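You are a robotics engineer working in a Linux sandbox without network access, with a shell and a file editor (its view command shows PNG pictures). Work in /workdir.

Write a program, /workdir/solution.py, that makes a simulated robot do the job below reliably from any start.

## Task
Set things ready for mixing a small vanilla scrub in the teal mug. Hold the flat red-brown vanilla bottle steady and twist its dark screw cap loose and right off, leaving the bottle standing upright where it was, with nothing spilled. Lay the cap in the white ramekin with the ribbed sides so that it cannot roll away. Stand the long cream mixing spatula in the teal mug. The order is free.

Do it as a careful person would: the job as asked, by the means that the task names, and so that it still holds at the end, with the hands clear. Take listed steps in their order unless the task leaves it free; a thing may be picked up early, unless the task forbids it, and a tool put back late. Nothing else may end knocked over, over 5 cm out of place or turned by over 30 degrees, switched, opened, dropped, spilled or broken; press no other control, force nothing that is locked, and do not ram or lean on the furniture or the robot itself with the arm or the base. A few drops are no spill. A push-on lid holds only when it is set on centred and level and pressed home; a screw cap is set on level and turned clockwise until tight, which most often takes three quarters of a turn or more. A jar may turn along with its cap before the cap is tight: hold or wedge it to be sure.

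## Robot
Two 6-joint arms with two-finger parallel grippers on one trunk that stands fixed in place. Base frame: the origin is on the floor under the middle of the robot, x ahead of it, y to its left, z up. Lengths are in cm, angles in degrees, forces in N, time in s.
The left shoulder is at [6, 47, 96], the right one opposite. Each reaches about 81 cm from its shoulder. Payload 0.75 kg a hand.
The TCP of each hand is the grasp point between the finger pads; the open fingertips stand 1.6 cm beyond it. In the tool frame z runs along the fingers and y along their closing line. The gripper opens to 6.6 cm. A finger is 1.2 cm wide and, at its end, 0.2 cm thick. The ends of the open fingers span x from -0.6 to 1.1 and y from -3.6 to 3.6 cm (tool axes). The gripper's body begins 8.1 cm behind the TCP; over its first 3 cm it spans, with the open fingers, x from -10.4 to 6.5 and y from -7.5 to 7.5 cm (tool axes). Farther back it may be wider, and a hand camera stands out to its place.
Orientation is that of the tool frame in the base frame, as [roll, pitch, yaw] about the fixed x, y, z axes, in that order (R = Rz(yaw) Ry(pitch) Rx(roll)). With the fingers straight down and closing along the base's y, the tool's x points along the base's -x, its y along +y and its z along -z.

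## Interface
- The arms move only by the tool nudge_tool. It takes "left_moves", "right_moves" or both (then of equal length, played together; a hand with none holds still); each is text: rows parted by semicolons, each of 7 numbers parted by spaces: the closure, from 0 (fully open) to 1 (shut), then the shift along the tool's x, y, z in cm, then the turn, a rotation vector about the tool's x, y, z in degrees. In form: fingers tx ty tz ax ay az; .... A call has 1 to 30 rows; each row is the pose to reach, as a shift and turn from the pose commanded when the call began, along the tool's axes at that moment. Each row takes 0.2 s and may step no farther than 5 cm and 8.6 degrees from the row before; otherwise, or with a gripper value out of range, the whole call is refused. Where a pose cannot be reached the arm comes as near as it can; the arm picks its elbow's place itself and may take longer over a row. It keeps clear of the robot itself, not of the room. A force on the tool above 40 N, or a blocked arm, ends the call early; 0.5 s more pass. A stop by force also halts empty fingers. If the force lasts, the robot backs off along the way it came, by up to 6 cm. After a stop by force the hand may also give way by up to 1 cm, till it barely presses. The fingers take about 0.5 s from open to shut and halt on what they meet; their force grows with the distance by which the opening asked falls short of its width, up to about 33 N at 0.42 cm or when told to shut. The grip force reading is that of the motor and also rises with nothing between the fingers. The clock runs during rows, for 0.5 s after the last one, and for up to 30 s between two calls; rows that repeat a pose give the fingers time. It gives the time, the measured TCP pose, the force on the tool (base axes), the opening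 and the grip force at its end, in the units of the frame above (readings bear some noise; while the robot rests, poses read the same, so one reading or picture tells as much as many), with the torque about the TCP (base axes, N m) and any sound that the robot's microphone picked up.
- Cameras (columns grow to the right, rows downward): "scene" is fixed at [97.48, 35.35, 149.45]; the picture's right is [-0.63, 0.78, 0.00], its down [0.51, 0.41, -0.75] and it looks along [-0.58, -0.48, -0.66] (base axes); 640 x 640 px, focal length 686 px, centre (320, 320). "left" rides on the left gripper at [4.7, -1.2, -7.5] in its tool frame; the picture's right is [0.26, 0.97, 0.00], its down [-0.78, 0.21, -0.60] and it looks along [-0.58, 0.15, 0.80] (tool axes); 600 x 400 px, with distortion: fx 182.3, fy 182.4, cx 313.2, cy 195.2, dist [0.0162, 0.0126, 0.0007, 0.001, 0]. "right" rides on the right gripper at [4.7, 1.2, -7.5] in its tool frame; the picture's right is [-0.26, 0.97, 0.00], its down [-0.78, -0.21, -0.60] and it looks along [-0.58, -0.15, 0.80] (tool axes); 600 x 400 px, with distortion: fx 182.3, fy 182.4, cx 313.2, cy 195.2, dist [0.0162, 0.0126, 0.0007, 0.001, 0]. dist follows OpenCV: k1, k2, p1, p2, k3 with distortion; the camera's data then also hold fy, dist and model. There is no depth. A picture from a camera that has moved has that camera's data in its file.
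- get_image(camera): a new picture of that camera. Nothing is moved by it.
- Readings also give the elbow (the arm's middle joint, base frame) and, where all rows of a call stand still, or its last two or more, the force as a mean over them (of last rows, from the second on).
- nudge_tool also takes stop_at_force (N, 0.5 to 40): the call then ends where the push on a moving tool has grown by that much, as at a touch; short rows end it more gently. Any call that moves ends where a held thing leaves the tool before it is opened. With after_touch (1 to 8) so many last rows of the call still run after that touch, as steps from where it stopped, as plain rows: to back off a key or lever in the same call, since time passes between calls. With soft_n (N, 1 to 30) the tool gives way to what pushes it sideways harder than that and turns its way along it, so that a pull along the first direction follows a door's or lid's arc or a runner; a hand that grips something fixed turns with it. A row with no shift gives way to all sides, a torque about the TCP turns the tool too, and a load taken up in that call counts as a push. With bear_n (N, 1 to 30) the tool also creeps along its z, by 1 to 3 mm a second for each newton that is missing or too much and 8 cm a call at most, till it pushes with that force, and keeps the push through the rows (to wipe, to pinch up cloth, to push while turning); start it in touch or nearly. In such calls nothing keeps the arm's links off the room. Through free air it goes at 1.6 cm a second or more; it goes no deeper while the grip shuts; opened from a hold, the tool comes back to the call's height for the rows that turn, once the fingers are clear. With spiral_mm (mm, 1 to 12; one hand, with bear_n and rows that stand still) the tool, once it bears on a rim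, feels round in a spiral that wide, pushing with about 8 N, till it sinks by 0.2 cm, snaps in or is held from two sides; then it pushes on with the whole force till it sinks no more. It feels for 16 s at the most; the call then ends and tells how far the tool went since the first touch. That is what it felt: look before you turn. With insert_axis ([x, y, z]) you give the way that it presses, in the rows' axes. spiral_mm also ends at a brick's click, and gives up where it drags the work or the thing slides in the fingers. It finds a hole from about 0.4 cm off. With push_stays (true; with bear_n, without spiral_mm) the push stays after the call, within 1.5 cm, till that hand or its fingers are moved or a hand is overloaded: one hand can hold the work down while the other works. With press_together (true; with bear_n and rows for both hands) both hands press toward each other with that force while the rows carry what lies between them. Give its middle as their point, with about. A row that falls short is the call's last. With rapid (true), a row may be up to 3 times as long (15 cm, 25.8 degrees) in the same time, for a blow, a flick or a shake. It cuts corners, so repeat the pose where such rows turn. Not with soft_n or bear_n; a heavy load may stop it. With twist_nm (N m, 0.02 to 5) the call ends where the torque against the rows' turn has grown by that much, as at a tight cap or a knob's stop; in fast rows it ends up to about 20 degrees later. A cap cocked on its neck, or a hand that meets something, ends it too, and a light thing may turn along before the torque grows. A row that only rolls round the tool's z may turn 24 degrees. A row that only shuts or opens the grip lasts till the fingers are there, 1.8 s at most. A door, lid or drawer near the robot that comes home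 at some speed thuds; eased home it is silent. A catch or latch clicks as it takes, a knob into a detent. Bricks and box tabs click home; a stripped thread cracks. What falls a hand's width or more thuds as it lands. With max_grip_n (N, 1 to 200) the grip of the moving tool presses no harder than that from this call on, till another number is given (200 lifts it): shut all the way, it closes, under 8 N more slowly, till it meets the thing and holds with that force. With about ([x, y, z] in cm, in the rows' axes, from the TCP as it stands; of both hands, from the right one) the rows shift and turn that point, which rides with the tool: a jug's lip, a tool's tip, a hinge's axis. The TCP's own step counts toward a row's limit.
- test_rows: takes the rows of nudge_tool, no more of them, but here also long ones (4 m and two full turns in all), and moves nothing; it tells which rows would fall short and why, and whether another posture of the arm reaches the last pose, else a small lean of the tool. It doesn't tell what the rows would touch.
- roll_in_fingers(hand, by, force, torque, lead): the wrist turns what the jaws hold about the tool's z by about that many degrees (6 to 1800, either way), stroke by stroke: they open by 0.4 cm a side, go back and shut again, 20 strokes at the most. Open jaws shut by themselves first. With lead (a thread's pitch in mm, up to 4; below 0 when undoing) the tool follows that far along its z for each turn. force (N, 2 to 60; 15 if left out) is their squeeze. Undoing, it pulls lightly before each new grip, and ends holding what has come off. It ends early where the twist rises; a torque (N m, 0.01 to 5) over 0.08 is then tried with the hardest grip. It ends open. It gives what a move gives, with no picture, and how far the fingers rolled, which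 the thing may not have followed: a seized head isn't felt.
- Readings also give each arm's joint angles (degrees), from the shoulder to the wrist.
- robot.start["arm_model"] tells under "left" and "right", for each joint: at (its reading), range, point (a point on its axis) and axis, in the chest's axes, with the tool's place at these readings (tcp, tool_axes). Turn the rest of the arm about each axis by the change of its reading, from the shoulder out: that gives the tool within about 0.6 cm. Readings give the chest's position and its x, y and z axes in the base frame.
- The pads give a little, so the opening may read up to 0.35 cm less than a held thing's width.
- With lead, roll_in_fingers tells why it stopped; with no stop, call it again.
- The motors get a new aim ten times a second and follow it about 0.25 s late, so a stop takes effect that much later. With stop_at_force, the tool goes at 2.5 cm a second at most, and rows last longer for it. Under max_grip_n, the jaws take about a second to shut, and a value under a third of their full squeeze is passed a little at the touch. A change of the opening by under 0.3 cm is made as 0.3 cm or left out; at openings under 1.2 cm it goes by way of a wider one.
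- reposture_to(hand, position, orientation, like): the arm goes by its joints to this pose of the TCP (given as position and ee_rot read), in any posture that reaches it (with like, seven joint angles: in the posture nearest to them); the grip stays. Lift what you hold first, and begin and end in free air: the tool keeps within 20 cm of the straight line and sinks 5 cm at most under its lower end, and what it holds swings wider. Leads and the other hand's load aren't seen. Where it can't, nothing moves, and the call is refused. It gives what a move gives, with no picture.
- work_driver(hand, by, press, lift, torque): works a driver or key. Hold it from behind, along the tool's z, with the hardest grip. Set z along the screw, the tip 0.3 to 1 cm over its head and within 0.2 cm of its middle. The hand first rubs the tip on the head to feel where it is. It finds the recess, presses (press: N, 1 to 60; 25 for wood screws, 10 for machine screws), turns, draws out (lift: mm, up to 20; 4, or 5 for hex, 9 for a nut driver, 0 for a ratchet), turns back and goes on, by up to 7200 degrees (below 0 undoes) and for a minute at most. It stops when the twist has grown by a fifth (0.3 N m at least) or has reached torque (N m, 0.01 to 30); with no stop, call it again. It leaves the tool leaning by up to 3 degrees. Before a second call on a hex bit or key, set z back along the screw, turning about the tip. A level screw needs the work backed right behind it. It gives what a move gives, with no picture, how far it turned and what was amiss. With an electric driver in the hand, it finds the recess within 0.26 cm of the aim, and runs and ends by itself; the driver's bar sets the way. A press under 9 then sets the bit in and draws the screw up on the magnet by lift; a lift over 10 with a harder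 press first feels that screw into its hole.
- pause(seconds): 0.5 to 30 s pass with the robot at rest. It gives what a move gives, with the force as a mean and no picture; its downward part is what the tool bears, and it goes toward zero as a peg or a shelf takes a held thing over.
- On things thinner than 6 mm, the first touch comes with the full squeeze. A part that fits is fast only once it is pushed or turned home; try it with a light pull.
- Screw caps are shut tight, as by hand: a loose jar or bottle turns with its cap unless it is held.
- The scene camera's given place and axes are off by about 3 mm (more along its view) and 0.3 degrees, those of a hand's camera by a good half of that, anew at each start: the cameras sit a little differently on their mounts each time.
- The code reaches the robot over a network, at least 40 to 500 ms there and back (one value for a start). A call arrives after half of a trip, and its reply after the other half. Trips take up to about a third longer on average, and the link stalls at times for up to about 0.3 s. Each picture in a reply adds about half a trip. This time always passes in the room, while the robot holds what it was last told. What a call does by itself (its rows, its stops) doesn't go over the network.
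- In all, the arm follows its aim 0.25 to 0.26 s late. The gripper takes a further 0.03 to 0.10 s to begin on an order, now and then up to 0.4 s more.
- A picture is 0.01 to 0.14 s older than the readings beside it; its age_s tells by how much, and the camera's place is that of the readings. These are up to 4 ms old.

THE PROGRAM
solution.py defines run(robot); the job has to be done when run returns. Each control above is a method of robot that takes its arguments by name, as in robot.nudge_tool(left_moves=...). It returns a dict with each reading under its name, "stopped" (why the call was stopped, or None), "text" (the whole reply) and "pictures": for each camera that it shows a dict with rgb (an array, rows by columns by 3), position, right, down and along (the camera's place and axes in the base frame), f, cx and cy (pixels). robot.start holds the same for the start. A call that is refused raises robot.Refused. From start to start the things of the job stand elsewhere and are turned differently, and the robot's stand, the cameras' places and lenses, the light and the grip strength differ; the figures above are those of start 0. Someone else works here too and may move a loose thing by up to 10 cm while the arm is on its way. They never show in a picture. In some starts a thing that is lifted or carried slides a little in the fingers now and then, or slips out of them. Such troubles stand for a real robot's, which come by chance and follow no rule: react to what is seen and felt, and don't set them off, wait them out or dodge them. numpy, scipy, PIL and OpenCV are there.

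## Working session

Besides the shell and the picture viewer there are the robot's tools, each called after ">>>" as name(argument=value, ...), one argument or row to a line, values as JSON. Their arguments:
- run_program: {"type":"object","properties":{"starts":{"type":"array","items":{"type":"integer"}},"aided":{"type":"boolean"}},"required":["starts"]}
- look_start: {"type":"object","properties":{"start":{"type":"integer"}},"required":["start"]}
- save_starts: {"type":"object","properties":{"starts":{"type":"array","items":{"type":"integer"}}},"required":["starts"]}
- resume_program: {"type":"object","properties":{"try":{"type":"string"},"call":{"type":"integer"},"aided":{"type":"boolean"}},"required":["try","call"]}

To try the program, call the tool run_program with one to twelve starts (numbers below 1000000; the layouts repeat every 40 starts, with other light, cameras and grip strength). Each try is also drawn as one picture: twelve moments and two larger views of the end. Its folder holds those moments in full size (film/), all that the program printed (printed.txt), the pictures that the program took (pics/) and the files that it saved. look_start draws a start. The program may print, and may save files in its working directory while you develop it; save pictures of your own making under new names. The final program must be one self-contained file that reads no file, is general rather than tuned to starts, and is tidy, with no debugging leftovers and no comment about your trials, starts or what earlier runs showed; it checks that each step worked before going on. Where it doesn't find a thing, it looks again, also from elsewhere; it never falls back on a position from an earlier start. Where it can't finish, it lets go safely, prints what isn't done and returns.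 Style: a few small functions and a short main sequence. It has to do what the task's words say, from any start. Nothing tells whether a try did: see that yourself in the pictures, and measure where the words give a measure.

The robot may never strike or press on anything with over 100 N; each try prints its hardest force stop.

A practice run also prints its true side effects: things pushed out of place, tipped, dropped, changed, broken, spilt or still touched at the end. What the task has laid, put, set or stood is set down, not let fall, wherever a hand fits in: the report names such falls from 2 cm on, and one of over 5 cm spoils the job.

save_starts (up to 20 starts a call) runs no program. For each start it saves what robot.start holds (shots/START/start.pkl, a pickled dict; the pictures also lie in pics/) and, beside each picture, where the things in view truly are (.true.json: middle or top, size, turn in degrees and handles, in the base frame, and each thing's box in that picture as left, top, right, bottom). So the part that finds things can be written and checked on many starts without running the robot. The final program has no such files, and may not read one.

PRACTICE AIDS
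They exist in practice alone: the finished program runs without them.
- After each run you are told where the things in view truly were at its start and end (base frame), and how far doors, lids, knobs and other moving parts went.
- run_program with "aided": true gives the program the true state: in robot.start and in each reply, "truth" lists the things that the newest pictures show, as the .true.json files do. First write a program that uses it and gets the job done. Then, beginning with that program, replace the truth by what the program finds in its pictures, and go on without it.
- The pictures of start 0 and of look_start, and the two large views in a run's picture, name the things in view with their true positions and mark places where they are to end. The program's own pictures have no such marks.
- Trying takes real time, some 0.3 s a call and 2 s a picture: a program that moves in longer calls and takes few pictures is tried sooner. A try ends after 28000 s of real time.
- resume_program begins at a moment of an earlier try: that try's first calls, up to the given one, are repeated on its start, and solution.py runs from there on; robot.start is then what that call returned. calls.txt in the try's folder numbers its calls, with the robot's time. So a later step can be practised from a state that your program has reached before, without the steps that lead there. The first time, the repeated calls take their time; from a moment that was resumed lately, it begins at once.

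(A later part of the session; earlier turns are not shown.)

```bash
cd /workdir; cat src/b_vision.py src/d_map.py
```

```text
# ---------------------------------------------------------------- shapes and pictures

def drum(radius, *heights, long=0.0, wide=0.0):
    """Corner points of a cylinder, or of a box with rounded upright edges."""
    a = np.radians(np.arange(7.5, 360, 15))
    rim = np.c_[radius * np.cos(a) + long * np.sign(np.cos(a)), radius * np.sin(a) + wide * np.sign(np.sin(a))]
    return np.concatenate([np.c_[rim, np.full(len(a), z)] for z in heights])


def plate(outline, thickness):
    """Corner points of a flat part, from (x, half width) pairs."""
    return np.array([(x, s * w, z) for x, w in outline for s in (-1, 1) for z in (0, thickness)])


CAP_SEAT, CAP_HEIGHT, CAP_WIDTH = 9.0, 1.5, 2.4


@dataclass(frozen=True)
class Shape:
    """A bulk to keep clear of, and convex parts with mouths that a colour cue sets off in pictures.

    The bulk is a rounded box: half length and half width of its core, radius, height, and if it is hollow.
    Where the shape truly is, edges back about the usual share of its outline.
    """
    bulk: tuple
    cue: str = ""
    parts: tuple = ()
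    mouths: tuple = ()
    usual: float = .9


BODY = np.r_[drum(.8, .05, 6.8, long=1.5, wide=.4), drum(.95, 7.9)]
SPATULA = (plate([(-8.68, .5), (-8.45, .71), (2.9, .43)], .35),
           plate([(2.9, .5), (4.6, 1.03), (8.3, 1.03), (8.73, .7)], .2))
SHAPES = {
    "capped": Shape((1.2, 0, 1.25, 10.5, False), "dark", (BODY, drum(.95, 7.9, 9), drum(1.17, 9.05, 10.42))),
    "bottle": Shape((1.2, 0, 1.25, 10.2, False), "dark", (BODY, drum(.95, 7.9, 10.2))),
    "cap": Shape((0, 0, 1.2, 1.5, False), "dark", (drum(1.17, .05, 1.42),)),
    "mug": Shape((0, 0, 3.9, 9.5, True), "teal", (np.r_[drum(3.83, .55, 9.6), drum(3.45, .05)],),
                 (drum(3.75, 9.5),), .55),
    "handle": Shape((1.4, 0, .7, 8.7, False), "teal", (plate([(-1.8, .5), (1.9, .5)], 8.6),)),
    "ramekin": Shape((0, 0, 4.45, 4.6, True), "light", (), (drum(4.07, 4.5),)),
    "spatula": Shape((7.8, 0, 1, .5, False), "cream", SPATULA),
    "jar": Shape((0, 0, 3.7, 5.9, False), "either", (drum(3.1, .1, 4.5),), (drum(3.65, 5.8),)),
    "vial": Shape((0, 0, 1.6, 8.3, False), "dark", (drum(1.5, .1, 5.2), drum(1.05, 6.5, 8.25))),
    "table": Shape((200, 200, 0, 40, False)),
    "stand": Shape((30, 60, 0, 7.3, False)),
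}
FINGER = np.array([(x, y, z) for x, z, thick in [(-.6, 1.7, .3), (.7, 1.7, .3), (3.2, -3.7, 2.3), (3.2, -6, 2.3),
                                                 (-2.7, -6, 2.3), (-2.7, -4, 2.3)] for y in (0, thick)])


def colour_cues(rgb, white):
    """Pictures in which a step of 1 is a clear edge of the thing that the cue stands for."""
    r, g, b = np.moveaxis(cv2.GaussianBlur(rgb, (0, 0), .7) / white, 2, 0)
    light = (r + g + b) / 3
    return {"dark": -np.minimum(g, .9) / .12,
            "teal": np.maximum(g - r, .01) / .04,
            "light": np.log(np.maximum(light, .3)) / .05,
            "either": np.log(np.maximum(g, .1)) / .02,
            "cream": np.clip((g - b - 1.5 * np.maximum(r - g, 0)) / light.clip(.6), 0, .2) / .025}


class View:
    """A picture, the pose of its camera and the pixels that the robot hides."""

    def __init__(self, name, picture):
        self.name = name
        axes = np.array([picture[k] for k in ("right", "down", "along")]).T
        self.camera = Pose(np.array(picture["position"], float), Rotation.from_matrix(axes).as_matrix())
        self.focal = np.array([picture["f"], picture.get("fy", picture["f"])])
        self.centre = np.array([picture["cx"], picture["cy"]]) - .5
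        self.lens = picture.get("dist", np.zeros(5))
        self.rgb = np.asarray(picture["rgb"], np.float32)
        self.hidden = np.zeros(self.rgb.shape[:2], np.uint8)
        self.white = self.table_colour()
        self.cues = colour_cues(self.rgb, self.white)
        self.edge_cache = {}

    def project(self, points, camera=None):
        camera = camera or self.camera
        local = (points - camera.p) @ camera.R
        x, y = np.moveaxis(np.clip(local[..., :2] / np.maximum(local[..., 2:], .05), -3, 3), -1, 0)
        k1, k2, p1, p2, _ = self.lens
        rr = x * x + y * y
        gain = 1 + k1 * rr + k2 * rr * rr
        bent = [x * gain + 2 * p1 * x * y + p2 * (rr + 2 * x * x), y * gain + p1 * (rr + 2 * y * y) + 2 * p2 * x * y]
        return np.stack(bent, -1) * self.focal + self.centre

    def pick(self, image, pixels, outside=0):
        """Values of an image at the nearest pixels."""
        u, v = np.moveaxis(np.rint(pixels).astype(int), -1, 0)
        height, width = image.shape[:2]
        inside = (u >= 0) & (u < width) & (v >= 0) & (v < height)
        return np.where(inside, image[v.clip(0, height - 1), u.clip(0, width - 1)], outside)

    def table_colour(self):
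        x, y = np.mgrid[25:80:1., -45:45:1.]
        pixels = self.project(np.stack([x, y, np.full_like(x, TABLE)], -1).reshape(-1, 3))
        colours = np.stack([self.pick(self.rgb[..., k], pixels, -1) for k in range(3)], -1)
        colours = colours[colours[:, 0] >= 0]
        if len(colours) < 50:
            colours = self.rgb[::8, ::8].reshape(-1, 3)
        return np.median(colours[colours.sum(1) >= np.percentile(colours.sum(1), 70)], 0).clip(40)

    def hull(self, points):
        return cv2.convexHull(self.project(points).astype(np.float32))

    def hide_balls(self, balls):
        depth = (balls[:, :3] - self.camera.p) @ self.camera.R[:, 2]
        for centre, size, z in zip(self.project(balls[:, :3]), balls[:, 3] + .6, depth):
            if z > size:
                cv2.circle(self.hidden, tuple(map(int, centre)), int(self.focal[0] * size / z), 1, -1)

    def without(self, things):
        """The same view with some things hidden."""
        view = copy.copy(self)
        view.hidden, view.edge_cache = np.zeros_like(self.hidden), {}
        for thing in things:
            corners = np.concatenate([*SHAPES[thing.shape].parts, *SHAPES[thing.shape].mouths])
            points = thing.pose.place(np.r_[corners, corners * [1, 1, 0]])
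            if ((points - self.camera.p) @ self.camera.R[:, 2]).min() > 1:
                cv2.fillConvexPoly(view.hidden, self.hull(points).astype(np.int32), 1)
        view.hidden = cv2.dilate(view.hidden, np.ones((9, 9))) | self.hidden
        return view

    def hide_fingers(self, tool, opening):
        for s in (-1, 1):
            corners = tool.place((FINGER + [0, opening / 2, 0]) * [1, s, 1])
            steps = np.linspace(0, 1, 5)[:, None, None]
            points = np.concatenate([c + steps * (corners - c) for c in corners]).reshape(-1, 3)
            points = points[(points - self.camera.p) @ self.camera.R[:, 2] > 1]
            cv2.fillConvexPoly(self.hidden, self.hull(points).astype(np.int32), 1)

    def edges(self, cue, reach):
        """For eight outward directions: how clear an edge of a cue lies within reach of each pixel."""
        if (cue, reach) not in self.edge_cache:
            gx, gy = (cv2.Sobel(self.cues[cue], cv2.CV_32F, *d, scale=1 / 8) for d in ((1, 0), (0, 1)))
            disc = cv2.getStructuringElement(cv2.MORPH_ELLIPSE, (2 * reach + 1,) * 2)
            maps = []
            for a in np.radians(np.arange(0, 360, 45)):
                along, across = -gx * np.cos(a) - gy * np.sin(a), gx * np.sin(a) - gy * np.cos(a)
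                along = abs(along) if cue == "either" else along
                clear = np.clip(along - .7 * abs(across), 0, 1) * (self.hidden == 0)
                maps.append(cv2.blur(cv2.dilate(clear.astype(np.float32), disc), (reach, reach)))
            self.edge_cache[cue, reach] = maps
        return self.edge_cache[cue, reach]


@dataclass(eq=False)
class Thing:
    shape: str
    pose: Pose


def outline(view, thing, count=70):
    """Points along a thing's outline in a view (in the thing's frame) and their outward normals."""
    shape, loops = SHAPES[thing.shape], []
    for corners in (*shape.parts, *shape.mouths):
        pixels = view.project(thing.pose.place(corners)).astype(np.float32)
        ring = cv2.convexHull(pixels, returnPoints=False)[:, 0]
        loops.append((corners[np.r_[ring, ring[0]]], pixels[np.r_[ring, ring[0]]]))
    spacing = sum(cv2.arcLength(pixels, False) for _, pixels in loops) / count + 1e-6
    points, normals = [], []
    for n, (corners, pixels) in enumerate(loops):
        steps = np.diff(pixels, axis=0)
        run = np.r_[0, np.cumsum(np.linalg.norm(steps, axis=1) + 1e-6)]
        at = np.arange(spacing / 2, run[-1], spacing)
        side = np.searchsorted(run, at) - 1
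        spots = np.stack([np.interp(at, run, corners[:, k]) for k in range(3)], 1)
        outward = steps[side][:, ::-1] * [1, -1] / np.diff(run)[side, None]
        if n < len(shape.parts):
            free = [all(cv2.pointPolygonTest(other, tuple(beyond), False) < 0 for _, other in loops)
                    for beyond in view.project(thing.pose.place(spots)) + 1.5 * outward]
            spots, outward = spots[free], outward[free]
        points.append(spots)
        normals.append(outward if n < len(shape.parts) else -outward)
    return np.concatenate(points), np.concatenate(normals)


def edge_score(view, thing, pixels, normals, reach):
    """How well edges back an outline, for each of many placings of it in the picture."""
    maps = view.edges(SHAPES[thing.shape].cue, reach)
    bins = np.rint(bearing(normals.T) / 45).astype(int) % 8
    return sum(view.pick(maps[b], pixels[..., bins == b, :]).sum(-1) for b in range(8)) / max(len(bins), 1)


def edge_offsets(view, thing, pixels, normals, reach):
    """Distance along each normal to the best edge, and how clear that edge is (0 to 1)."""
    steps = np.arange(-reach - 2, reach + 3)
    line = (pixels[:, None] + steps[:, None] * normals[:, None]).astype(np.float32)
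    values = cv2.remap(view.cues[SHAPES[thing.shape].cue], line, None, cv2.INTER_LINEAR, None, cv2.BORDER_REPLICATE)
    fall = (values[:, :-2] - values[:, 2:]) / 2
    peak = (fall[:, 1:-1] >= fall[:, :-2]) & (fall[:, 1:-1] >= fall[:, 2:])
    merit = peak * fall[:, 1:-1].clip(0, 1.5) * np.exp(-.5 * (steps[2:-2] / reach) ** 2)
    best, rows = merit.argmax(1), np.arange(len(pixels))
    before, top, after = (fall[rows, best + k] for k in range(3))
    offset = best - reach + np.clip(.5 * (after - before) / (2 * top - before - after + 1e-6), -.5, .5)
    return offset, np.clip(1.5 * top - .25, 0, 1) * (merit.max(1) > 0)


def outline_in_sight(view, thing):
    """The points, normals and pixels of the part of an outline that the robot does not hide."""
    points, normals = outline(view, thing)
    pixels = view.project(thing.pose.place(points))
    seen = (view.pick(view.hidden, pixels + 3 * normals, 1) + view.pick(view.hidden, pixels - 2 * normals, 1)) == 0
    return points[seen], normals[seen], pixels[seen]


def backing(view, thing):
    """The share of a thing's outline that is in sight, and how well edges back that (about 1 if it is there)."""
    points, normals, pixels = outline_in_sight(view, thing)
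    if len(points) < 5:
        return 0.0, 0.0
    offset, clear = edge_offsets(view, thing, pixels, normals, 3)
    backed = np.mean(clear * np.exp(-.5 * (offset / 1.3) ** 2))
    return len(points) / len(outline(view, thing)[0]), backed / SHAPES[thing.shape].usual


def align(view, things, slacks, tool=None, sway=np.zeros((6, 0)), guess=(), reaches=(8, 6, 4, 3, 2, 2)):
    """Shift things, and the tool that bears the camera, till outlines and edges agree.

    A slack is how far a thing may be off (x, y, z, and the turns about them); the columns of sway
    are the ways in which the tool may be off. Gives how much of each way it is, and the doubt left.
    """
    start = [tool or view.camera] + [thing.pose for thing in things]
    mount, ways = start[0].inverse() @ view.camera, sway.shape[1]
    spread = block_diag(sway, *map(np.diag, slacks))
    state = np.r_[guess, np.zeros(spread.shape[1] - len(guess))]
    for reach in (*reaches, None):
        poses = [pose.moved(x[:3], x[3:]) for pose, x in zip(start, (spread @ state).reshape(-1, 6))]
        view.camera = poses[0] @ mount
        for thing, pose in zip(things, poses[1:]):
            thing.pose = pose
        if reach is None:
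            return state[:ways], np.linalg.inv(firmness)[:ways, :ways]
        firmness, pull = np.eye(len(state)), -state
        for n, thing in enumerate(things, 1):
            points, normals, pixels = outline_in_sight(view, thing)
            if not len(points):
                continue
            offset, clear = edge_offsets(view, thing, pixels, normals, reach)
            rates = np.zeros((len(points), len(spread)))
            for k, step in enumerate(np.eye(6) * .01):
                moved = view.project(thing.pose.moved(step[:3], step[3:]).place(points))
                rates[:, 6 * n + k] = ((moved - pixels) * normals).sum(1) * 100
                if ways:
                    moved = view.project(thing.pose.place(points), poses[0].moved(step[:3], step[3:]) @ mount)
                    rates[:, k] = ((moved - pixels) * normals).sum(1) * 100
            rates = rates @ spread
            weight = clear / (1 + (2.5 * offset / reach) ** 2) / 1.5 ** 2
            firmness += rates.T @ (weight[:, None] * rates)
            pull = pull + rates.T @ (weight * offset)
        state = state + np.linalg.solve(firmness, pull)


def register(view, things, tool, sway):
    """A first guess for align: of many ways in which the tool may be off, the one that edges back best."""
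    guesses = np.random.default_rng(0).normal(size=(4000, sway.shape[1])) * np.linspace(0, 2, 4000)[:, None] ** .3
    offsets = guesses @ sway.T
    turns, scores = Rotation.from_rotvec(offsets[:, 3:], degrees=True).as_matrix(), -.012 * (guesses ** 2).sum(1)
    for thing in things:
        points, normals = outline(view, thing, 30)
        as_seen = (thing.pose.place(points) - tool.p - offsets[:, None, :3]) @ turns + tool.p
        scores += edge_score(view, thing, view.project(as_seen), normals, 5)
    return guesses[scores.argmax()]


STANDING = np.array([2, 2, 0, 0, 0, 20])
YAWS = {"capped": range(0, 180, 30), "bottle": range(0, 180, 30), "spatula": range(0, 360, 6)}


def search(view, shape, centres, tries=6):
    """The likeliest poses of a shape that stands on the table round some places."""
    block = np.mgrid[-7:8:1., -7:8:1., 0:1].reshape(3, -1).T
    guesses = []
    for (x, y), yaw in itertools.product(centres, YAWS.get(shape, [0])):
        thing = Thing(shape, on_table(x, y, yaw))
        reach = int(np.clip(.6 * view.focal[0] / np.linalg.norm(thing.pose.p - view.camera.p), 3, 8)) // 2 * 2 + 1
        points, normals = outline(view, thing, 40)
        scores = edge_score(view, thing, view.project(thing.pose.place(points) + block[:, None]), normals, reach)
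        guesses.append((scores.max(), Thing(shape, thing.pose.moved(block[scores.argmax()]))))
    found = []
    for _, thing in sorted(guesses, key=lambda guess: -guess[0]):
        alike = sum(np.linalg.norm(thing.pose.p - other.pose.p) < 3 for other in found)
        if len(found) < tries and alike < (3 if shape in YAWS else 1):
            align(view, [thing], [STANDING])
            found.append(thing)
    return found


def support(views, thing):
    """How well all views together back a thing: about 1 if it is there and in sight."""
    seen, backed = np.array([backing(view, thing) for view in views]).T
    return seen @ backed / max(seen.sum(), .6)


def locate(views, shape, centres):
    """The thing of a shape that the views back best, or None if they back none well."""
    thing = max((thing for view in views for thing in search(view, shape, centres)), key=lambda t: support(views, t))
    return thing if support(views, thing) > .6 else None


WORK_AREA = list(itertools.product(range(28, 80, 15), range(-45, 46, 15)))
# ---------------------------------------------------------------- the table and what else stands on it

GRID = np.moveaxis(np.mgrid[20:80:1., -55:50:1., TABLE:TABLE + 1][..., 0], 0, -1)


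def gaps(things, points, filled=False, leeway=0):
    """Distance from each of some points to the nearest bulk of some things, plus each thing's leeway."""
    long, wide, radius, height, hollow = np.array([SHAPES[thing.shape].bulk for thing in things]).T[..., None]
    places, axes = np.array([thing.pose.p for thing in things]), np.array([thing.pose.R for thing in things])
    x, y, z = np.moveaxis((np.reshape(points, (-1, 3)) - places[:, None]) @ axes, -1, 0)
    across = np.hypot(np.maximum(abs(x) - long, 0), np.maximum(abs(y) - wide, 0)) - radius
    across = across if filled else np.where(hollow, abs(across + .2) - .2, across)
    above = abs(z - height / 2) - height / 2
    distance = np.hypot(np.maximum(across, 0), np.maximum(above, 0)) + np.minimum(np.maximum(across, above), 0)
    return (distance + np.reshape(leeway, (-1, 1))).min(0).reshape(np.shape(points)[:-1])


def bulk_balls(shape, pose):
    """A thing's bulk as balls."""
    long, _, radius, height, _ = SHAPES[shape].bulk
    rise = max(height / 2 - radius, 0)
    xs, zs = (np.linspace(-half, half, int(half + 1.5)) for half in (long, rise))
    centres = pose.place([(x, 0, z + height / 2) for x in xs for z in zs])
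    return np.c_[centres, np.full(len(centres), radius)]


def table_votes(views, things):
    """For each cell of the grid, how many cameras see it on the smooth, pale surface round the things."""
    near = GRID[gaps(things, GRID) < 6]
    bare = {}
    for view in views:
        colour = cv2.GaussianBlur(view.rgb, (0, 0), 1.2) / view.white
        light = colour.mean(2).clip(.05)
        plain = (light > .45) & (np.ptp(colour, axis=2) < .12 * light) & (np.hypot(*np.gradient(np.log(light))) < .015)
        patches, _ = ndimage.label(ndimage.binary_opening(plain & (view.hidden == 0), iterations=3))
        sizes = np.bincount(view.pick(patches, view.project(near)))[1:]
        table = np.isin(patches, 1 + np.flatnonzero(sizes > .08 * len(near)))
        bare[view.name] = bare.get(view.name, False) | (view.pick(table, view.project(GRID)) > 0)
    return sum(bare.values())


def depth_inside(cells):
    """For each cell of the grid, how far it lies inside the convex hull of some cells."""
    hull = np.zeros(cells.shape, np.uint8)
    cv2.fillConvexPoly(hull, cv2.convexHull(np.argwhere(cells)[:, ::-1]), 1)
    return ndimage.distance_transform_edt(hull)


def likeness(views, shape, cells):
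    """For some cells of the grid, how well all views back a round shape that stands there."""
    backed, seen = np.zeros((2, *cells.shape))
    for view, (i, j) in itertools.product(views, np.unique(np.argwhere(cells) // 5 * 5, axis=0)):
        block = np.s_[i:i + 5, j:j + 5]
        thing = Thing(shape, on_table(*GRID[i + 2, j + 2, :2]))
        if view.pick(view.rgb[..., 0], view.project(thing.pose.p + 3 * UP), -1) >= 0:
            points, normals = outline(view, thing, 40)
            pixels = view.project(points + GRID[block][..., None, :])
            backed[block] += edge_score(view, thing, pixels, normals, 3)
            seen[block] += (view.pick(view.hidden, pixels, 1) == 0).mean(-1)
    return cells * backed / (seen + .5)


def find_clutter(views, things, cells):
    """The small bottles and jars that stand about."""
    found = []
    for shape, least in (("vial", .45), ("jar", .72)):
        scores = likeness([view.without(things + found) for view in views], shape, cells)
        for i, j in sorted(np.argwhere(scores > least), key=lambda cell: -scores[tuple(cell)]):
            if gaps(things + found, GRID[i, j], True) > SHAPES[shape].bulk[2]:
                block = np.s_[max(i - 1, 0):i + 2, max(j - 1, 0):j + 2]
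                found.append(Thing(shape, on_table(*np.average(GRID[block], (0, 1), np.exp(12 * scores[block]))[:2])))
    return found


def handle_of(mug, views):
    """The mug's handle: on the side where the views show teal beside the mug."""
    bow = np.array([(5.5, 0, 2.6), (6.9, 0, 4), (7.2, 0, 5.5), (6.9, 0, 7), (5.5, 0, 8)])
    yaws = np.arange(0, 360, 5)
    bows, scores = mug.pose.p + np.array([bow @ rz(yaw).T for yaw in yaws]), 0
    for view in views:
        teal = (view.cues["teal"].clip(0, 1.5) - .6) * (view.without([mug]).hidden == 0)
        scores = scores + view.pick(teal, view.project(bows)).sum(1)
    turn = rz(yaws[scores.argmax()])
    return Thing("handle", Pose(mug.pose.p + 5.7 * turn[:, 0], turn))


# ---------------------------------------------------------------- things in the fingers and in their vessels

def streak(view, lines):
    """For lines of points: how many pixels of them a view shows cream, less some for those it shows otherwise."""
    cream = cv2.blur(cv2.dilate((view.cues["cream"] / 2 - .6).clip(0, 1), np.ones((4, 4))), (3, 3))
    robot = cv2.GaussianBlur(view.rgb / view.white, (0, 0), 1).max(2) < .3
    pixels = view.project(lines)
    lengths = np.linalg.norm(np.gradient(pixels, axis=-2), axis=-1)
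    return (view.pick(cream - .3 * (1 - cream) * ~robot, pixels) * lengths).sum(-1)


def hanging(views, spatula, pinch):
    """The pose of the held spatula, which may have swung about the pinch or slid through it."""
    x = spatula.pose.inverse().place(pinch)[0] * np.eye(3)[0]
    changes = [(0, 0), *itertools.product(range(-126, 127, 5), (-1.5, 0, 1.5, 3))]
    poses = [spatula.pose @ Pose(x + ry(swing) @ ([slide, 0, 0] - x), ry(swing)) for swing, slide in changes]
    lines = np.array([pose.place(np.linspace((-8.4, 0, .2), (8.4, 0, .2), 40)) for pose in poses])
    scores = sum(streak(view, lines) for view in views)
    best = (scores - np.abs(changes) @ [.1, 4]).argmax()
    note('hanging', changes[best], *[np.array([streak(view, lines[k]) for view in views]).round() for k in (0, best)])
    return poses[best if scores[best] > max(scores[0], 10) + 20 else 0]


def spatula_in(views, mug):
    """The spatula, if the views show its handle standing out of the mug."""
    poses = []
    for heading, lean in itertools.product(range(0, 360, 6), (15, 22, 30, 38)):
        axes = rz(heading) @ ry(90 + lean)
        poses.append(Pose(mug.pose.p + rz(heading) @ [3.4, 0, 9.6] + (8.5 / axes[2, 0] + 8.7) * -axes[:, 0], axes))
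    lines = np.array([pose.place(np.linspace((-8.4, 0, .2), (-3, 0, .2), 20)) for pose in poses])
    scores = sum(streak(view, lines) for view in views)
    note('spatula_in', scores.argmax() // 4 * 6, scores.argmax() % 4, [int(streak(view, lines[scores.argmax()])) for view in views])
    return Thing("spatula", poses[scores.argmax()]) if scores.max() > 25 else None


def cap_in(views, ramekin):
    """The cap, if some view shows a dark patch of its size inside the ramekin."""
    for view in views:
        inside = np.zeros_like(view.hidden)
        cv2.fillConvexPoly(inside, view.hull(ramekin.pose.place(drum(3.5, 4.4))).astype(np.int32), 1)
        dark = (view.cues["dark"] > -.35 / .12) & (inside > view.hidden)
        area = dark.sum() * (np.linalg.norm(ramekin.pose.p - view.camera.p) / view.focal[0]) ** 2
        note('cap_in', view.name, '%.1f' % area, '%.2f' % ((inside > view.hidden).sum() / (inside.sum() + 1)))
        if 1.2 < area < 14:
            return Thing("cap", ramekin.pose.moved(.8 * UP))
    return None
```

```bash
cd /workdir; cat src/e_bench.py src/f_plan.py
```

```text
# ---------------------------------------------------------------- what is known of the work place

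TABLE_TOP = Thing("table", on_table(0, 0, 0, -40))
STAND = Thing("stand", on_table(-12, 0))
REST = np.array([32.0, -8, 98, 0, 90, 0])
VESSELS = {"spatula": "mug", "cap": "ramekin"}
SETTLED = np.array([.1, .1, 0, 0, 0, 1])


class Bench:
    """The two arms, the things of the job and all that is in their way."""

    def __init__(self, robot):
        self.robot = robot
        self.arms = {side: Arm(robot, side) for side in SIDE}
        self.arms["left"].partner, self.arms["right"].partner = self.arms["right"], self.arms["left"]
        self.shapes = {"mug": "mug", "bottle": "capped", "ramekin": "ramekin", "spatula": "spatula"}
        self.things, self.stowed, self.clutter, self.tried = {}, {}, [], set()
        self.handle = self.depth = self.home = None

    def free_arms(self):
        return [arm for arm in self.arms.values() if not arm.load]

    def carrying(self, thing):
        return next((arm for arm in self.arms.values() if arm.load is thing), None)

    def standing(self):
        """The things of the job that are on the table."""
        return [thing for name, thing in self.things.items() if name not in self.stowed and not self.carrying(thing)]

    def obstacles(self):
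        things = (*self.standing(), *self.stowed.values(), *self.clutter, self.handle, STAND, TABLE_TOP)
        return [thing for thing in things if thing]

    def picture(self, camera):
        view = View(camera, self.robot.get_image(camera=camera)["pictures"][camera])
        for arm in self.arms.values():
            if arm.side == camera:
                view.camera = arm.tool() @ forward(arm.side, arm.q)[0].inverse() @ view.camera
                view.hide_fingers(arm.tool(), arm.opening)
            else:
                view.hide_balls(arm.balls())
        return view

    def uncovered(self, view, thing):
        """A view with all that may stand in front of a thing, or be taken for it, hidden."""
        others = [*self.things.values(), *self.clutter]
        far = np.linalg.norm(thing.pose.p - view.camera.p)
        return view.without([other for other in others if other is not thing and (
            thing.shape == "spatula" or np.linalg.norm(other.pose.p - view.camera.p) < far)])

    def look(self, arm, target=None):
        """Find the hand among the things by its camera; a target has to be seen where it is thought to be."""
        view, things = self.picture(arm.side), self.standing()
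        before = arm.error, arm.doubt, [thing.pose for thing in things]
        slacks = [SETTLED * (3 if thing is target else 1) for thing in things]
        arm.calibrate(view.without(self.stowed.values()), things, slacks)
        view.camera = arm.tool() @ arm.mount
        if target:
            seen, backed = backing(self.uncovered(view, target), target)
            note('look', arm.side, target.shape, '%.2f %.2f' % (seen, backed), arm.error, target.pose.p)
            if seen > .15 and backed < .33:
                arm.error, arm.doubt, poses = before
                for thing, pose in zip(things, poses):
                    thing.pose = pose
                raise Trouble(f"the {target.shape} is no longer where it was")
        return view

    def check(self):
        """Make sure by the scene camera that no standing thing has been moved."""
        view = self.picture("scene")
        for thing in self.standing():
            clear, twin = self.uncovered(view, thing), replace(thing)
            align(clear, [twin], [STANDING])
            seen, backed = backing(clear, twin)
            note('check', thing.shape, '%.2f %.2f' % (seen, backed), twin.pose.p - thing.pose.p)
            if seen > .4 and (backed < .5 or np.linalg.norm(twin.pose.p - thing.pose.p) > 1.2):
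                raise Trouble(f"the {thing.shape} is no longer where it was")

    def find(self, views):
        """Look for the things whose place is not known: in their vessels first, then on the table."""
        for name, shape in self.shapes.items():
            if name not in self.things and not self.find_stowed(views, name):
                known = list(self.things.values())
                if thing := locate([view.without(known) for view in views], shape, WORK_AREA):
                    self.things[name] = thing

    def find_stowed(self, views, name):
        vessel = self.things.get(VESSELS.get(name))
        thing = name in self.tried and vessel and (spatula_in if name == "spatula" else cap_in)(views, vessel)
        if thing:
            self.things[name] = self.stowed[name] = thing
        return thing

    def survey(self, spread):
        """Find the things, the clutter and the table's edge with the scene camera and the free hands' cameras."""
        self.rest()
        self.things, self.stowed = {name: t for name, t in self.things.items() if self.carrying(t)}, {}
        views = [self.picture("scene")]
        self.find(views)
        middle = np.mean([thing.pose.p for thing in self.standing()] or [on_table(50, 0).p], 0)
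        for arm in self.free_arms():
            for shift in np.array([(-4, 0, 0), (4, 9, 0), (4, -9, 0)]):
                self.travel(arm, vantage(arm, middle + spread * shift))
                views.append(self.look(arm))
            self.travel(arm, REST)
        self.find(views)
        if missing := [name for name in self.shapes if name not in self.things]:
            raise Trouble(f"cannot find the {' or the '.join(missing)}")
        self.handle, things = handle_of(self.things["mug"], views), self.standing()
        if len(self.free_arms()) == 2:
            votes = table_votes(views, things)
            self.depth = depth_inside(votes >= 2)
            self.clutter = find_clutter(views, things + [self.handle], depth_inside(votes >= 1) > 2)

    def rooms(self, arm, path, opening=None, load=None, leeway=(), gone=None):
        """The least gap round an arm in each posture of a path.

        A load is (shape, pose in the tool). It and the fingers have a leeway toward some things.
        A thing that is gone does not count.
        """
        balls = arm.balls(path, opening).reshape(len(path), -1, 4)
        hand, body = balls[:, :FINGER_BALLS], balls[:, FINGER_BALLS:]
        if load:
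            hand = np.concatenate([hand, [bulk_balls(load[0], arm.tool(q) @ load[1]) for q in path]], 1)
        things, partner = [thing for thing in self.obstacles() if thing is not gone], arm.partner.balls()
        leeway = [dict(leeway).get(thing, 0) for thing in things]
        return np.min([(gaps(things, body[..., :3]) - body[..., 3]).min(1),
                       (gaps(things, hand[..., :3], leeway=leeway) - hand[..., 3]).min(1),
                       [apart(own, partner) for own in balls]], 0)

    def travel(self, arm, goal):
        """Swing an arm to a posture by the clearest of some ways."""
        load = arm.load and (arm.load.shape, arm.grasp.pose.inverse())
        least = min(*self.rooms(arm, [arm.q], load=load), 0) - .3
        rises = itertools.product([np.array([0, rise, 0, 0, 0, 0]) for rise in (0, 10, 20, 35)], repeat=2)
        ways = [[arm.q - first, goal - second, goal] for first, second in rises]
        best = np.inf, None
        for way in ways + [[first, REST, second, goal] for first, second, _ in ways]:
            legs = [(a, b) for a, b in zip([arm.q] + way, way) if abs(b - a).max() > .5]
            path = [q for a, b in legs for q in np.linspace(a, b, int(abs(b - a) @ [.4, .4, .3, .1, .15, .1]) + 2)]
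            cost = .1 * len(path) + len(legs)
            if path and cost < best[0]:
                room = self.rooms(arm, path, load=load)
                cost += 10 * np.exp(-room).sum() if room.min() > least else np.inf
            if cost < best[0]:
                best = cost, legs
        if best[1] is None:
            raise Trouble(f"the {arm.side} arm has no clear way")
        for _, q in best[1]:
            arm.swing(q)

    def rest(self):
        for arm in self.arms.values():
            if abs(arm.q - REST).max() > 3:
                self.travel(arm, REST)


def vantage(arm, point):
    """A posture high over the table in which the hand points at a place."""
    away = (point - shoulder(arm.side)) * [1, 1, 0]
    for short in range(4, 60, 2):
        where = point - short * away / np.linalg.norm(away) + 30 * UP
        found = arm.postures(Pose(where, aim(bearing(away), np.degrees(np.arctan2(short, 30)))), REST)
        if found and found[0][2] > 40:
            return found[0]
    raise Trouble("no posture to look from")
# ---------------------------------------------------------------- choosing grasps and places

APPROACH, STROKE = 7.0, 50.0
ON_TABLE = {TABLE_TOP: 9}


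@dataclass(frozen=True, eq=False)
class Grasp:
    """The tool's pose in a thing's frame, the thing's width there, and how far the hand opens and turns.

    A grasp that meets the thing askew turns it, as the fingers shut, into a square one.
    """
    pose: Pose
    width: float
    opening: float
    cost: float
    stroke: float = 0
    square: "Grasp" = None


def grasp_at(point, heading, tilt, roll, *rest):
    return Grasp(Pose(np.array(point, float), aim(heading, tilt, roll)), *rest)


def body_grasp(heading, tilt, roll, short):
    """The bottle by its flat faces or, less firmly, by its narrow sides."""
    faces = heading % 180 == 0
    point = rz(heading) @ [-short * (1.3 if faces else .5), 0, 5.5]
    return grasp_at(point, heading, tilt, roll, *((2.5, 5.5, 0) if faces else (4.6, WIDEST, 12)))


def neck_grasp(heading, tilt, roll, *rest):
    return grasp_at((0, 0, 10.3 - tilt / 120), heading, tilt, roll, 2.2, 4.5, *rest)


def flat_grasp(x, heading, tilt, roll, *rest):
    """A low thing, with the fingertips on the table."""
    tips = np.array([(edge, 0, 1.6) for edge in (-.6, .7)]) @ aim(0, tilt, roll).T
    return grasp_at([x, 0, 0] + rz(heading) @ [-tips[:, 0].mean(), 0, -tips[:, 2].min()], heading, tilt, roll, *rest)


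def spatula_grasp(x, heading, tilt, roll, skew):
    square = flat_grasp(x, heading, tilt, roll, 1.2, 3.6, tilt / 15 + 2 * abs(x + 4))
    return flat_grasp(x, heading + skew, tilt, roll, 1.2, 4.4, square.cost + abs(skew), 0, square) if skew else square


def bearings(step, *tilts):
    """Headings, tilts and rolls of a hand that points down or slants, with its closing line level."""
    return [(heading, tilt, roll) for heading in range(0, 360, step) for tilt in tilts for roll in (0, 180)
            if tilt or not roll]


HOLDS = [body_grasp(*way, 1) for way in bearings(90, 42, 52, 60, 75)]
TWISTS = [neck_grasp(*way, way[1] / 8, STROKE) for way in bearings(20, 0, 20, 35, 48)]
CARRIES = [body_grasp(*way, 0) for way in bearings(90, 0, 25, 50)] + [
    neck_grasp(*way, 25) for way in bearings(30, 0, 25, 45, 65)]
GRASPS = {
    "cap": [flat_grasp(0, *way, 2.1, 4.5, way[1] / 5) for way in bearings(30, 0, 20, 40)],
    "spatula": [spatula_grasp(x, *way, skew) for x in (-1, -2.5, -4, -5.5, -7) for way in bearings(180, 0, 20, 40, 55)
                for skew in (0, -18, 18, -35, 35) if way[1] > 20 or not skew]}


def strain(path):
    """The cost of coming near a stretched elbow or a straight wrist."""
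    return .05 * max(50 - path[:, 2].min(), 0) ** 2 + .1 * max(28 - abs(path[:, 4]).min(), 0) ** 2


def crowding(gap):
    return 60 * np.exp(-1.3 * gap) if gap > .2 else np.inf


def stretch(bench, arm, poses, starts=None, **situation):
    """The cost of a run of the tool through poses, and its postures; inf if it cannot be done."""
    paths = [arm.trace(poses, q) for q in (arm.postures(poses[0]) if starts is None else starts)]
    paths = [np.array(path) for path in paths if path and min(abs(q[4]) for q in path) > 12]
    if not paths:
        return np.inf, None
    path = min(paths, key=lambda path: strain(path) + .02 * abs(path[:, [3, 5]]).max(0).sum())
    return strain(path) + crowding(bench.rooms(arm, path, **situation).min()), path


def reach(bench, arm, thing, grasp, pose=None):
    """The cost of coming up to a thing, or of leaving it, and the postures on the way."""
    at = (pose or thing.pose) @ grasp.pose
    if np.linalg.norm(at.back(HAND).p - shoulder(arm.side)) > UPPER_ARM + FOREARM:
        return np.inf, None
    poses = [at.back(share * APPROACH) for share in (1, .5, 0)]
    poses += [at.moved(0, share * grasp.stroke * UP) for share in (.5, 1) if grasp.stroke]
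    cost, path = stretch(bench, arm, poses, opening=grasp.opening, leeway=ON_TABLE, gone=thing,
                         load=grasp.square and (thing.shape, grasp.square.pose.inverse()))
    return cost + grasp.cost, path


def ranked(options):
    return sorted((option for option in options if option[0] < np.inf), key=lambda option: option[0])


def cheapest(options, appraise, usual=0):
    """The least total cost and its plan, of options (cost, ...) that appraise turns into (extra cost, plan).

    Options that could only win with less than the usual extra cost are passed over.
    """
    best = np.inf, None
    for cost, *option in ranked(options):
        if cost + usual >= best[0]:
            break
        extra, plan = appraise(*option)
        if cost + extra < best[0]:
            best = cost + extra, plan
    return best


def picks(bench, thing, grasps, pose=None, arms=None):
    """All ways to take a thing as (cost, arm, grasp, postures), the best first."""
    ways = [(arm, grasp, *reach(bench, arm, thing, grasp, pose))
            for arm in arms or bench.free_arms() for grasp in grasps]
    return ranked((cost, arm, grasp, path) for arm, grasp, cost, path in ways)


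def sites(bench, thing, turns, spacing):
    """Free places on the table for a thing as (cost of the way there, pose)."""
    cells = GRID[::spacing, ::spacing][bench.depth[::spacing, ::spacing] > 3]
    others = [other for other in bench.obstacles() if other not in (thing, TABLE_TOP)]
    found = []
    for turn in turns:
        axes = rz(bearing(thing.pose.R[:, 0]) + turn)
        points = cells[:, None] + bulk_balls(thing.shape, Pose(np.zeros(3), axes))[:, :3]
        depth = ndimage.map_coordinates(bench.depth, np.moveaxis(points - GRID[0, 0], -1, 0)[:2], order=1)
        free = (depth.min(1) > 3) & (gaps(others, points, True).min(1) > 3)
        found += [(np.linalg.norm((cell - thing.pose.p)[:2]) + abs(turn) / 12, Pose(cell, axes)) for cell in cells[free]]
    return found


def low_carry(bench, arm, thing, grasp, q, goal):
    """The cost of carrying a thing straight to a goal and leaving it, and the least height that does for it."""
    leaving = reach(bench, arm, thing, grasp, goal)[0] - grasp.cost
    offset = thing.pose.offset_to(goal)
    shares = np.linspace(0, 1, int(max(np.linalg.norm(offset[:3]) / 3, np.linalg.norm(offset[3:]) / 15)) + 2)
    for lift in (1.5, 6.5, 12) if leaving < np.inf else ():
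        poses = [pose.moved(lift * UP) @ grasp.pose for pose in thing.pose.toward(goal, shares)]
        cost = stretch(bench, arm, poses + [goal @ grasp.pose], [q], opening=grasp.width, gone=thing,
                       leeway=ON_TABLE, load=(thing.shape, grasp.pose.inverse()))[0]
        if cost < np.inf:
            return (cost + leaving) / 2 + 5 * (lift - 1.5), lift
    return np.inf, None


def carrier(bench, thing, options, goal):
    """Of some ways to take a thing, the best for carrying it to a goal."""
    return cheapest(options, lambda arm, grasp, path: (
        low_carry(bench, arm, thing, grasp, path[-1], goal)[0], (arm, grasp)))


def twister(twists, holder, holder_balls):
    """Of some ways to turn the cap, the best for the other hand beside the holding one."""
    return cheapest([twist for twist in twists if twist[1] is not holder], lambda arm, grasp, path: (
        crowding(apart(arm.balls(path, grasp.opening), holder_balls)), (arm, grasp, path)))


def plan_uncapping(bench, bottle):
    """Who takes the bottle how, where to, and if that hand can go on to hold it for the twist."""
    holds, carries = picks(bench, bottle, HOLDS), picks(bench, bottle, CARRIES)[:8]

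    @functools.cache
    def twists_at(x, y):
        return picks(bench, bottle, TWISTS, on_table(x, y))

    def appraise(site):
        def team(holder, grasp, path):
            cost = twister(twists_at(*site.p[:2]), holder, holder.balls(path[-1], grasp.width))[0]
            if site is bottle.pose or cost == np.inf:
                return cost, (holder, grasp, site, True)
            same = [(cost / 2, *way) for cost, *way in holds if way[0] is holder and way[1] is grasp]
            extra, way = carrier(bench, bottle, same, site)
            if extra > 40:
                extra, way = min((extra, way), carrier(bench, bottle, [(40 + c / 2, *w) for c, *w in carries], site),
                                 key=lambda option: option[0])
            return cost + extra, way and (*way, site, way[1] is grasp)
        return cheapest(picks(bench, bottle, HOLDS, site), team)

    elsewhere = [(35 + 3 * cost, site) for cost, site in sites(bench, bottle, range(-60, 91, 30), 3)]
    cost, plan = cheapest([(0, bottle.pose), *elsewhere], appraise, 30)
    note('plan_uncapping %.1f' % cost, plan and (plan[0].side, plan[1].width, np.degrees(np.arccos(-plan[1].pose.R[2, 2])).round(), bottle.pose.offset_to(plan[2])[[0, 1, 5]].round(), plan[3]))
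    if not plan:
        raise Trouble("no way to hold the bottle and turn its cap")
    return plan


def in_mug(mug, grasp):
    """Tool poses, with their costs, in which the spatula's blade is on the mug's floor."""
    for heading, lean in itertools.product(range(0, 360, 20), (-24, -10, 10, 24)):
        axes = rz(heading) @ ry(90 - lean)
        tip = mug.pose.p + rz(heading) @ [lean / 17, 0, 1.1]
        yield 6 - abs(lean) / 4, Pose(tip - axes @ [8.7, 0, .2], axes) @ grasp


def in_ramekin(ramekin, grasp):
    """Tool poses, with their costs, in which the cap is just over the ramekin's floor."""
    cap = grasp.inverse()
    for way, (beyond, height) in itertools.product(bearings(30, 0, 20, 35, 48), ((0, 2.3), (1.2, 2.3), (1.2, 3.1))):
        axes, middle = aim(*way), ramekin.pose.p + rz(way[0]) @ [beyond, 0, height]
        slant = np.degrees(np.arccos(min(abs((axes @ cap.R)[2, 2]), 1)))
        yield slant / 5 + 2 * beyond + 10 * (height - 2.3), Pose(middle - axes @ cap.place([0, 0, .75]), axes)


def stowing(bench, arm, thing, grasp):
    """The cost of lowering a held thing into its vessel and leaving it; the tool's goal and the posture over it."""
    vessel, goals = bench.things[VESSELS[thing.shape]], in_mug if thing.shape == "spatula" else in_ramekin
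    rise = SHAPES[vessel.shape].bulk[3] + 1

    def appraise(at):
        poses = [at.moved(share * rise * UP) for share in (1, .5, 0)] + [at.back(APPROACH / 2), at.back(APPROACH)]
        cost, path = stretch(bench, arm, poses, opening=2.8, leeway={**ON_TABLE, vessel: .8}, gone=thing)
        return cost, cost < np.inf and (at, path[0])
    return cheapest(goals(vessel, grasp), appraise)


def relay(bench, thing, options):
    """Of some ways to hold a thing, one for laying it where a hand can take it on to its vessel, and that place."""
    onward = {(arm, grasp): stowing(bench, arm, thing, grasp.pose)[0] for arm in bench.arms.values()
              for grasp in GRASPS[thing.shape] if grasp.cost < 8}

    def appraise(site):
        second = cheapest([(cost, *way) for way, cost in onward.items()],
                          lambda arm, grasp: (reach(bench, arm, thing, grasp, site)[0], None))[0]
        first, plan = cheapest(options if second < np.inf else [], lambda arm, grasp, _: (
            reach(bench, arm, thing, grasp.square or grasp, site)[0], (arm, grasp, site)))
        return first + second, plan
    return cheapest([(2 * cost, site) for cost, site in sites(bench, thing, range(-180, 180, 30), 4)], appraise)


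def plan_stowing(bench, thing):
    """Who takes a thing how; and, if no hand can take it straight to its vessel, where to lay it first."""
    here = picks(bench, thing, GRASPS[thing.shape])
    cost, plan = cheapest(here, lambda arm, grasp, _: (
        stowing(bench, arm, thing, (grasp.square or grasp).pose)[0], (arm, grasp, None)))
    if here and cost > here[0][0] + 45:
        extra, other = relay(bench, thing, here[:10])
        cost, plan = (extra, other) if extra < cost else (cost, plan)
    note('plan_stowing %.1f' % cost, thing.shape, plan and (plan[0].side, plan[1].pose.p[0].round(), np.degrees(np.arccos(-plan[1].pose.R[2, 2])).round(), bool(plan[1].square), plan[2] and thing.pose.offset_to(plan[2])[[0, 1, 5]].round()))
    if not plan:
        raise Trouble(f"no way to bring the {thing.shape} to its place")
    return plan
```

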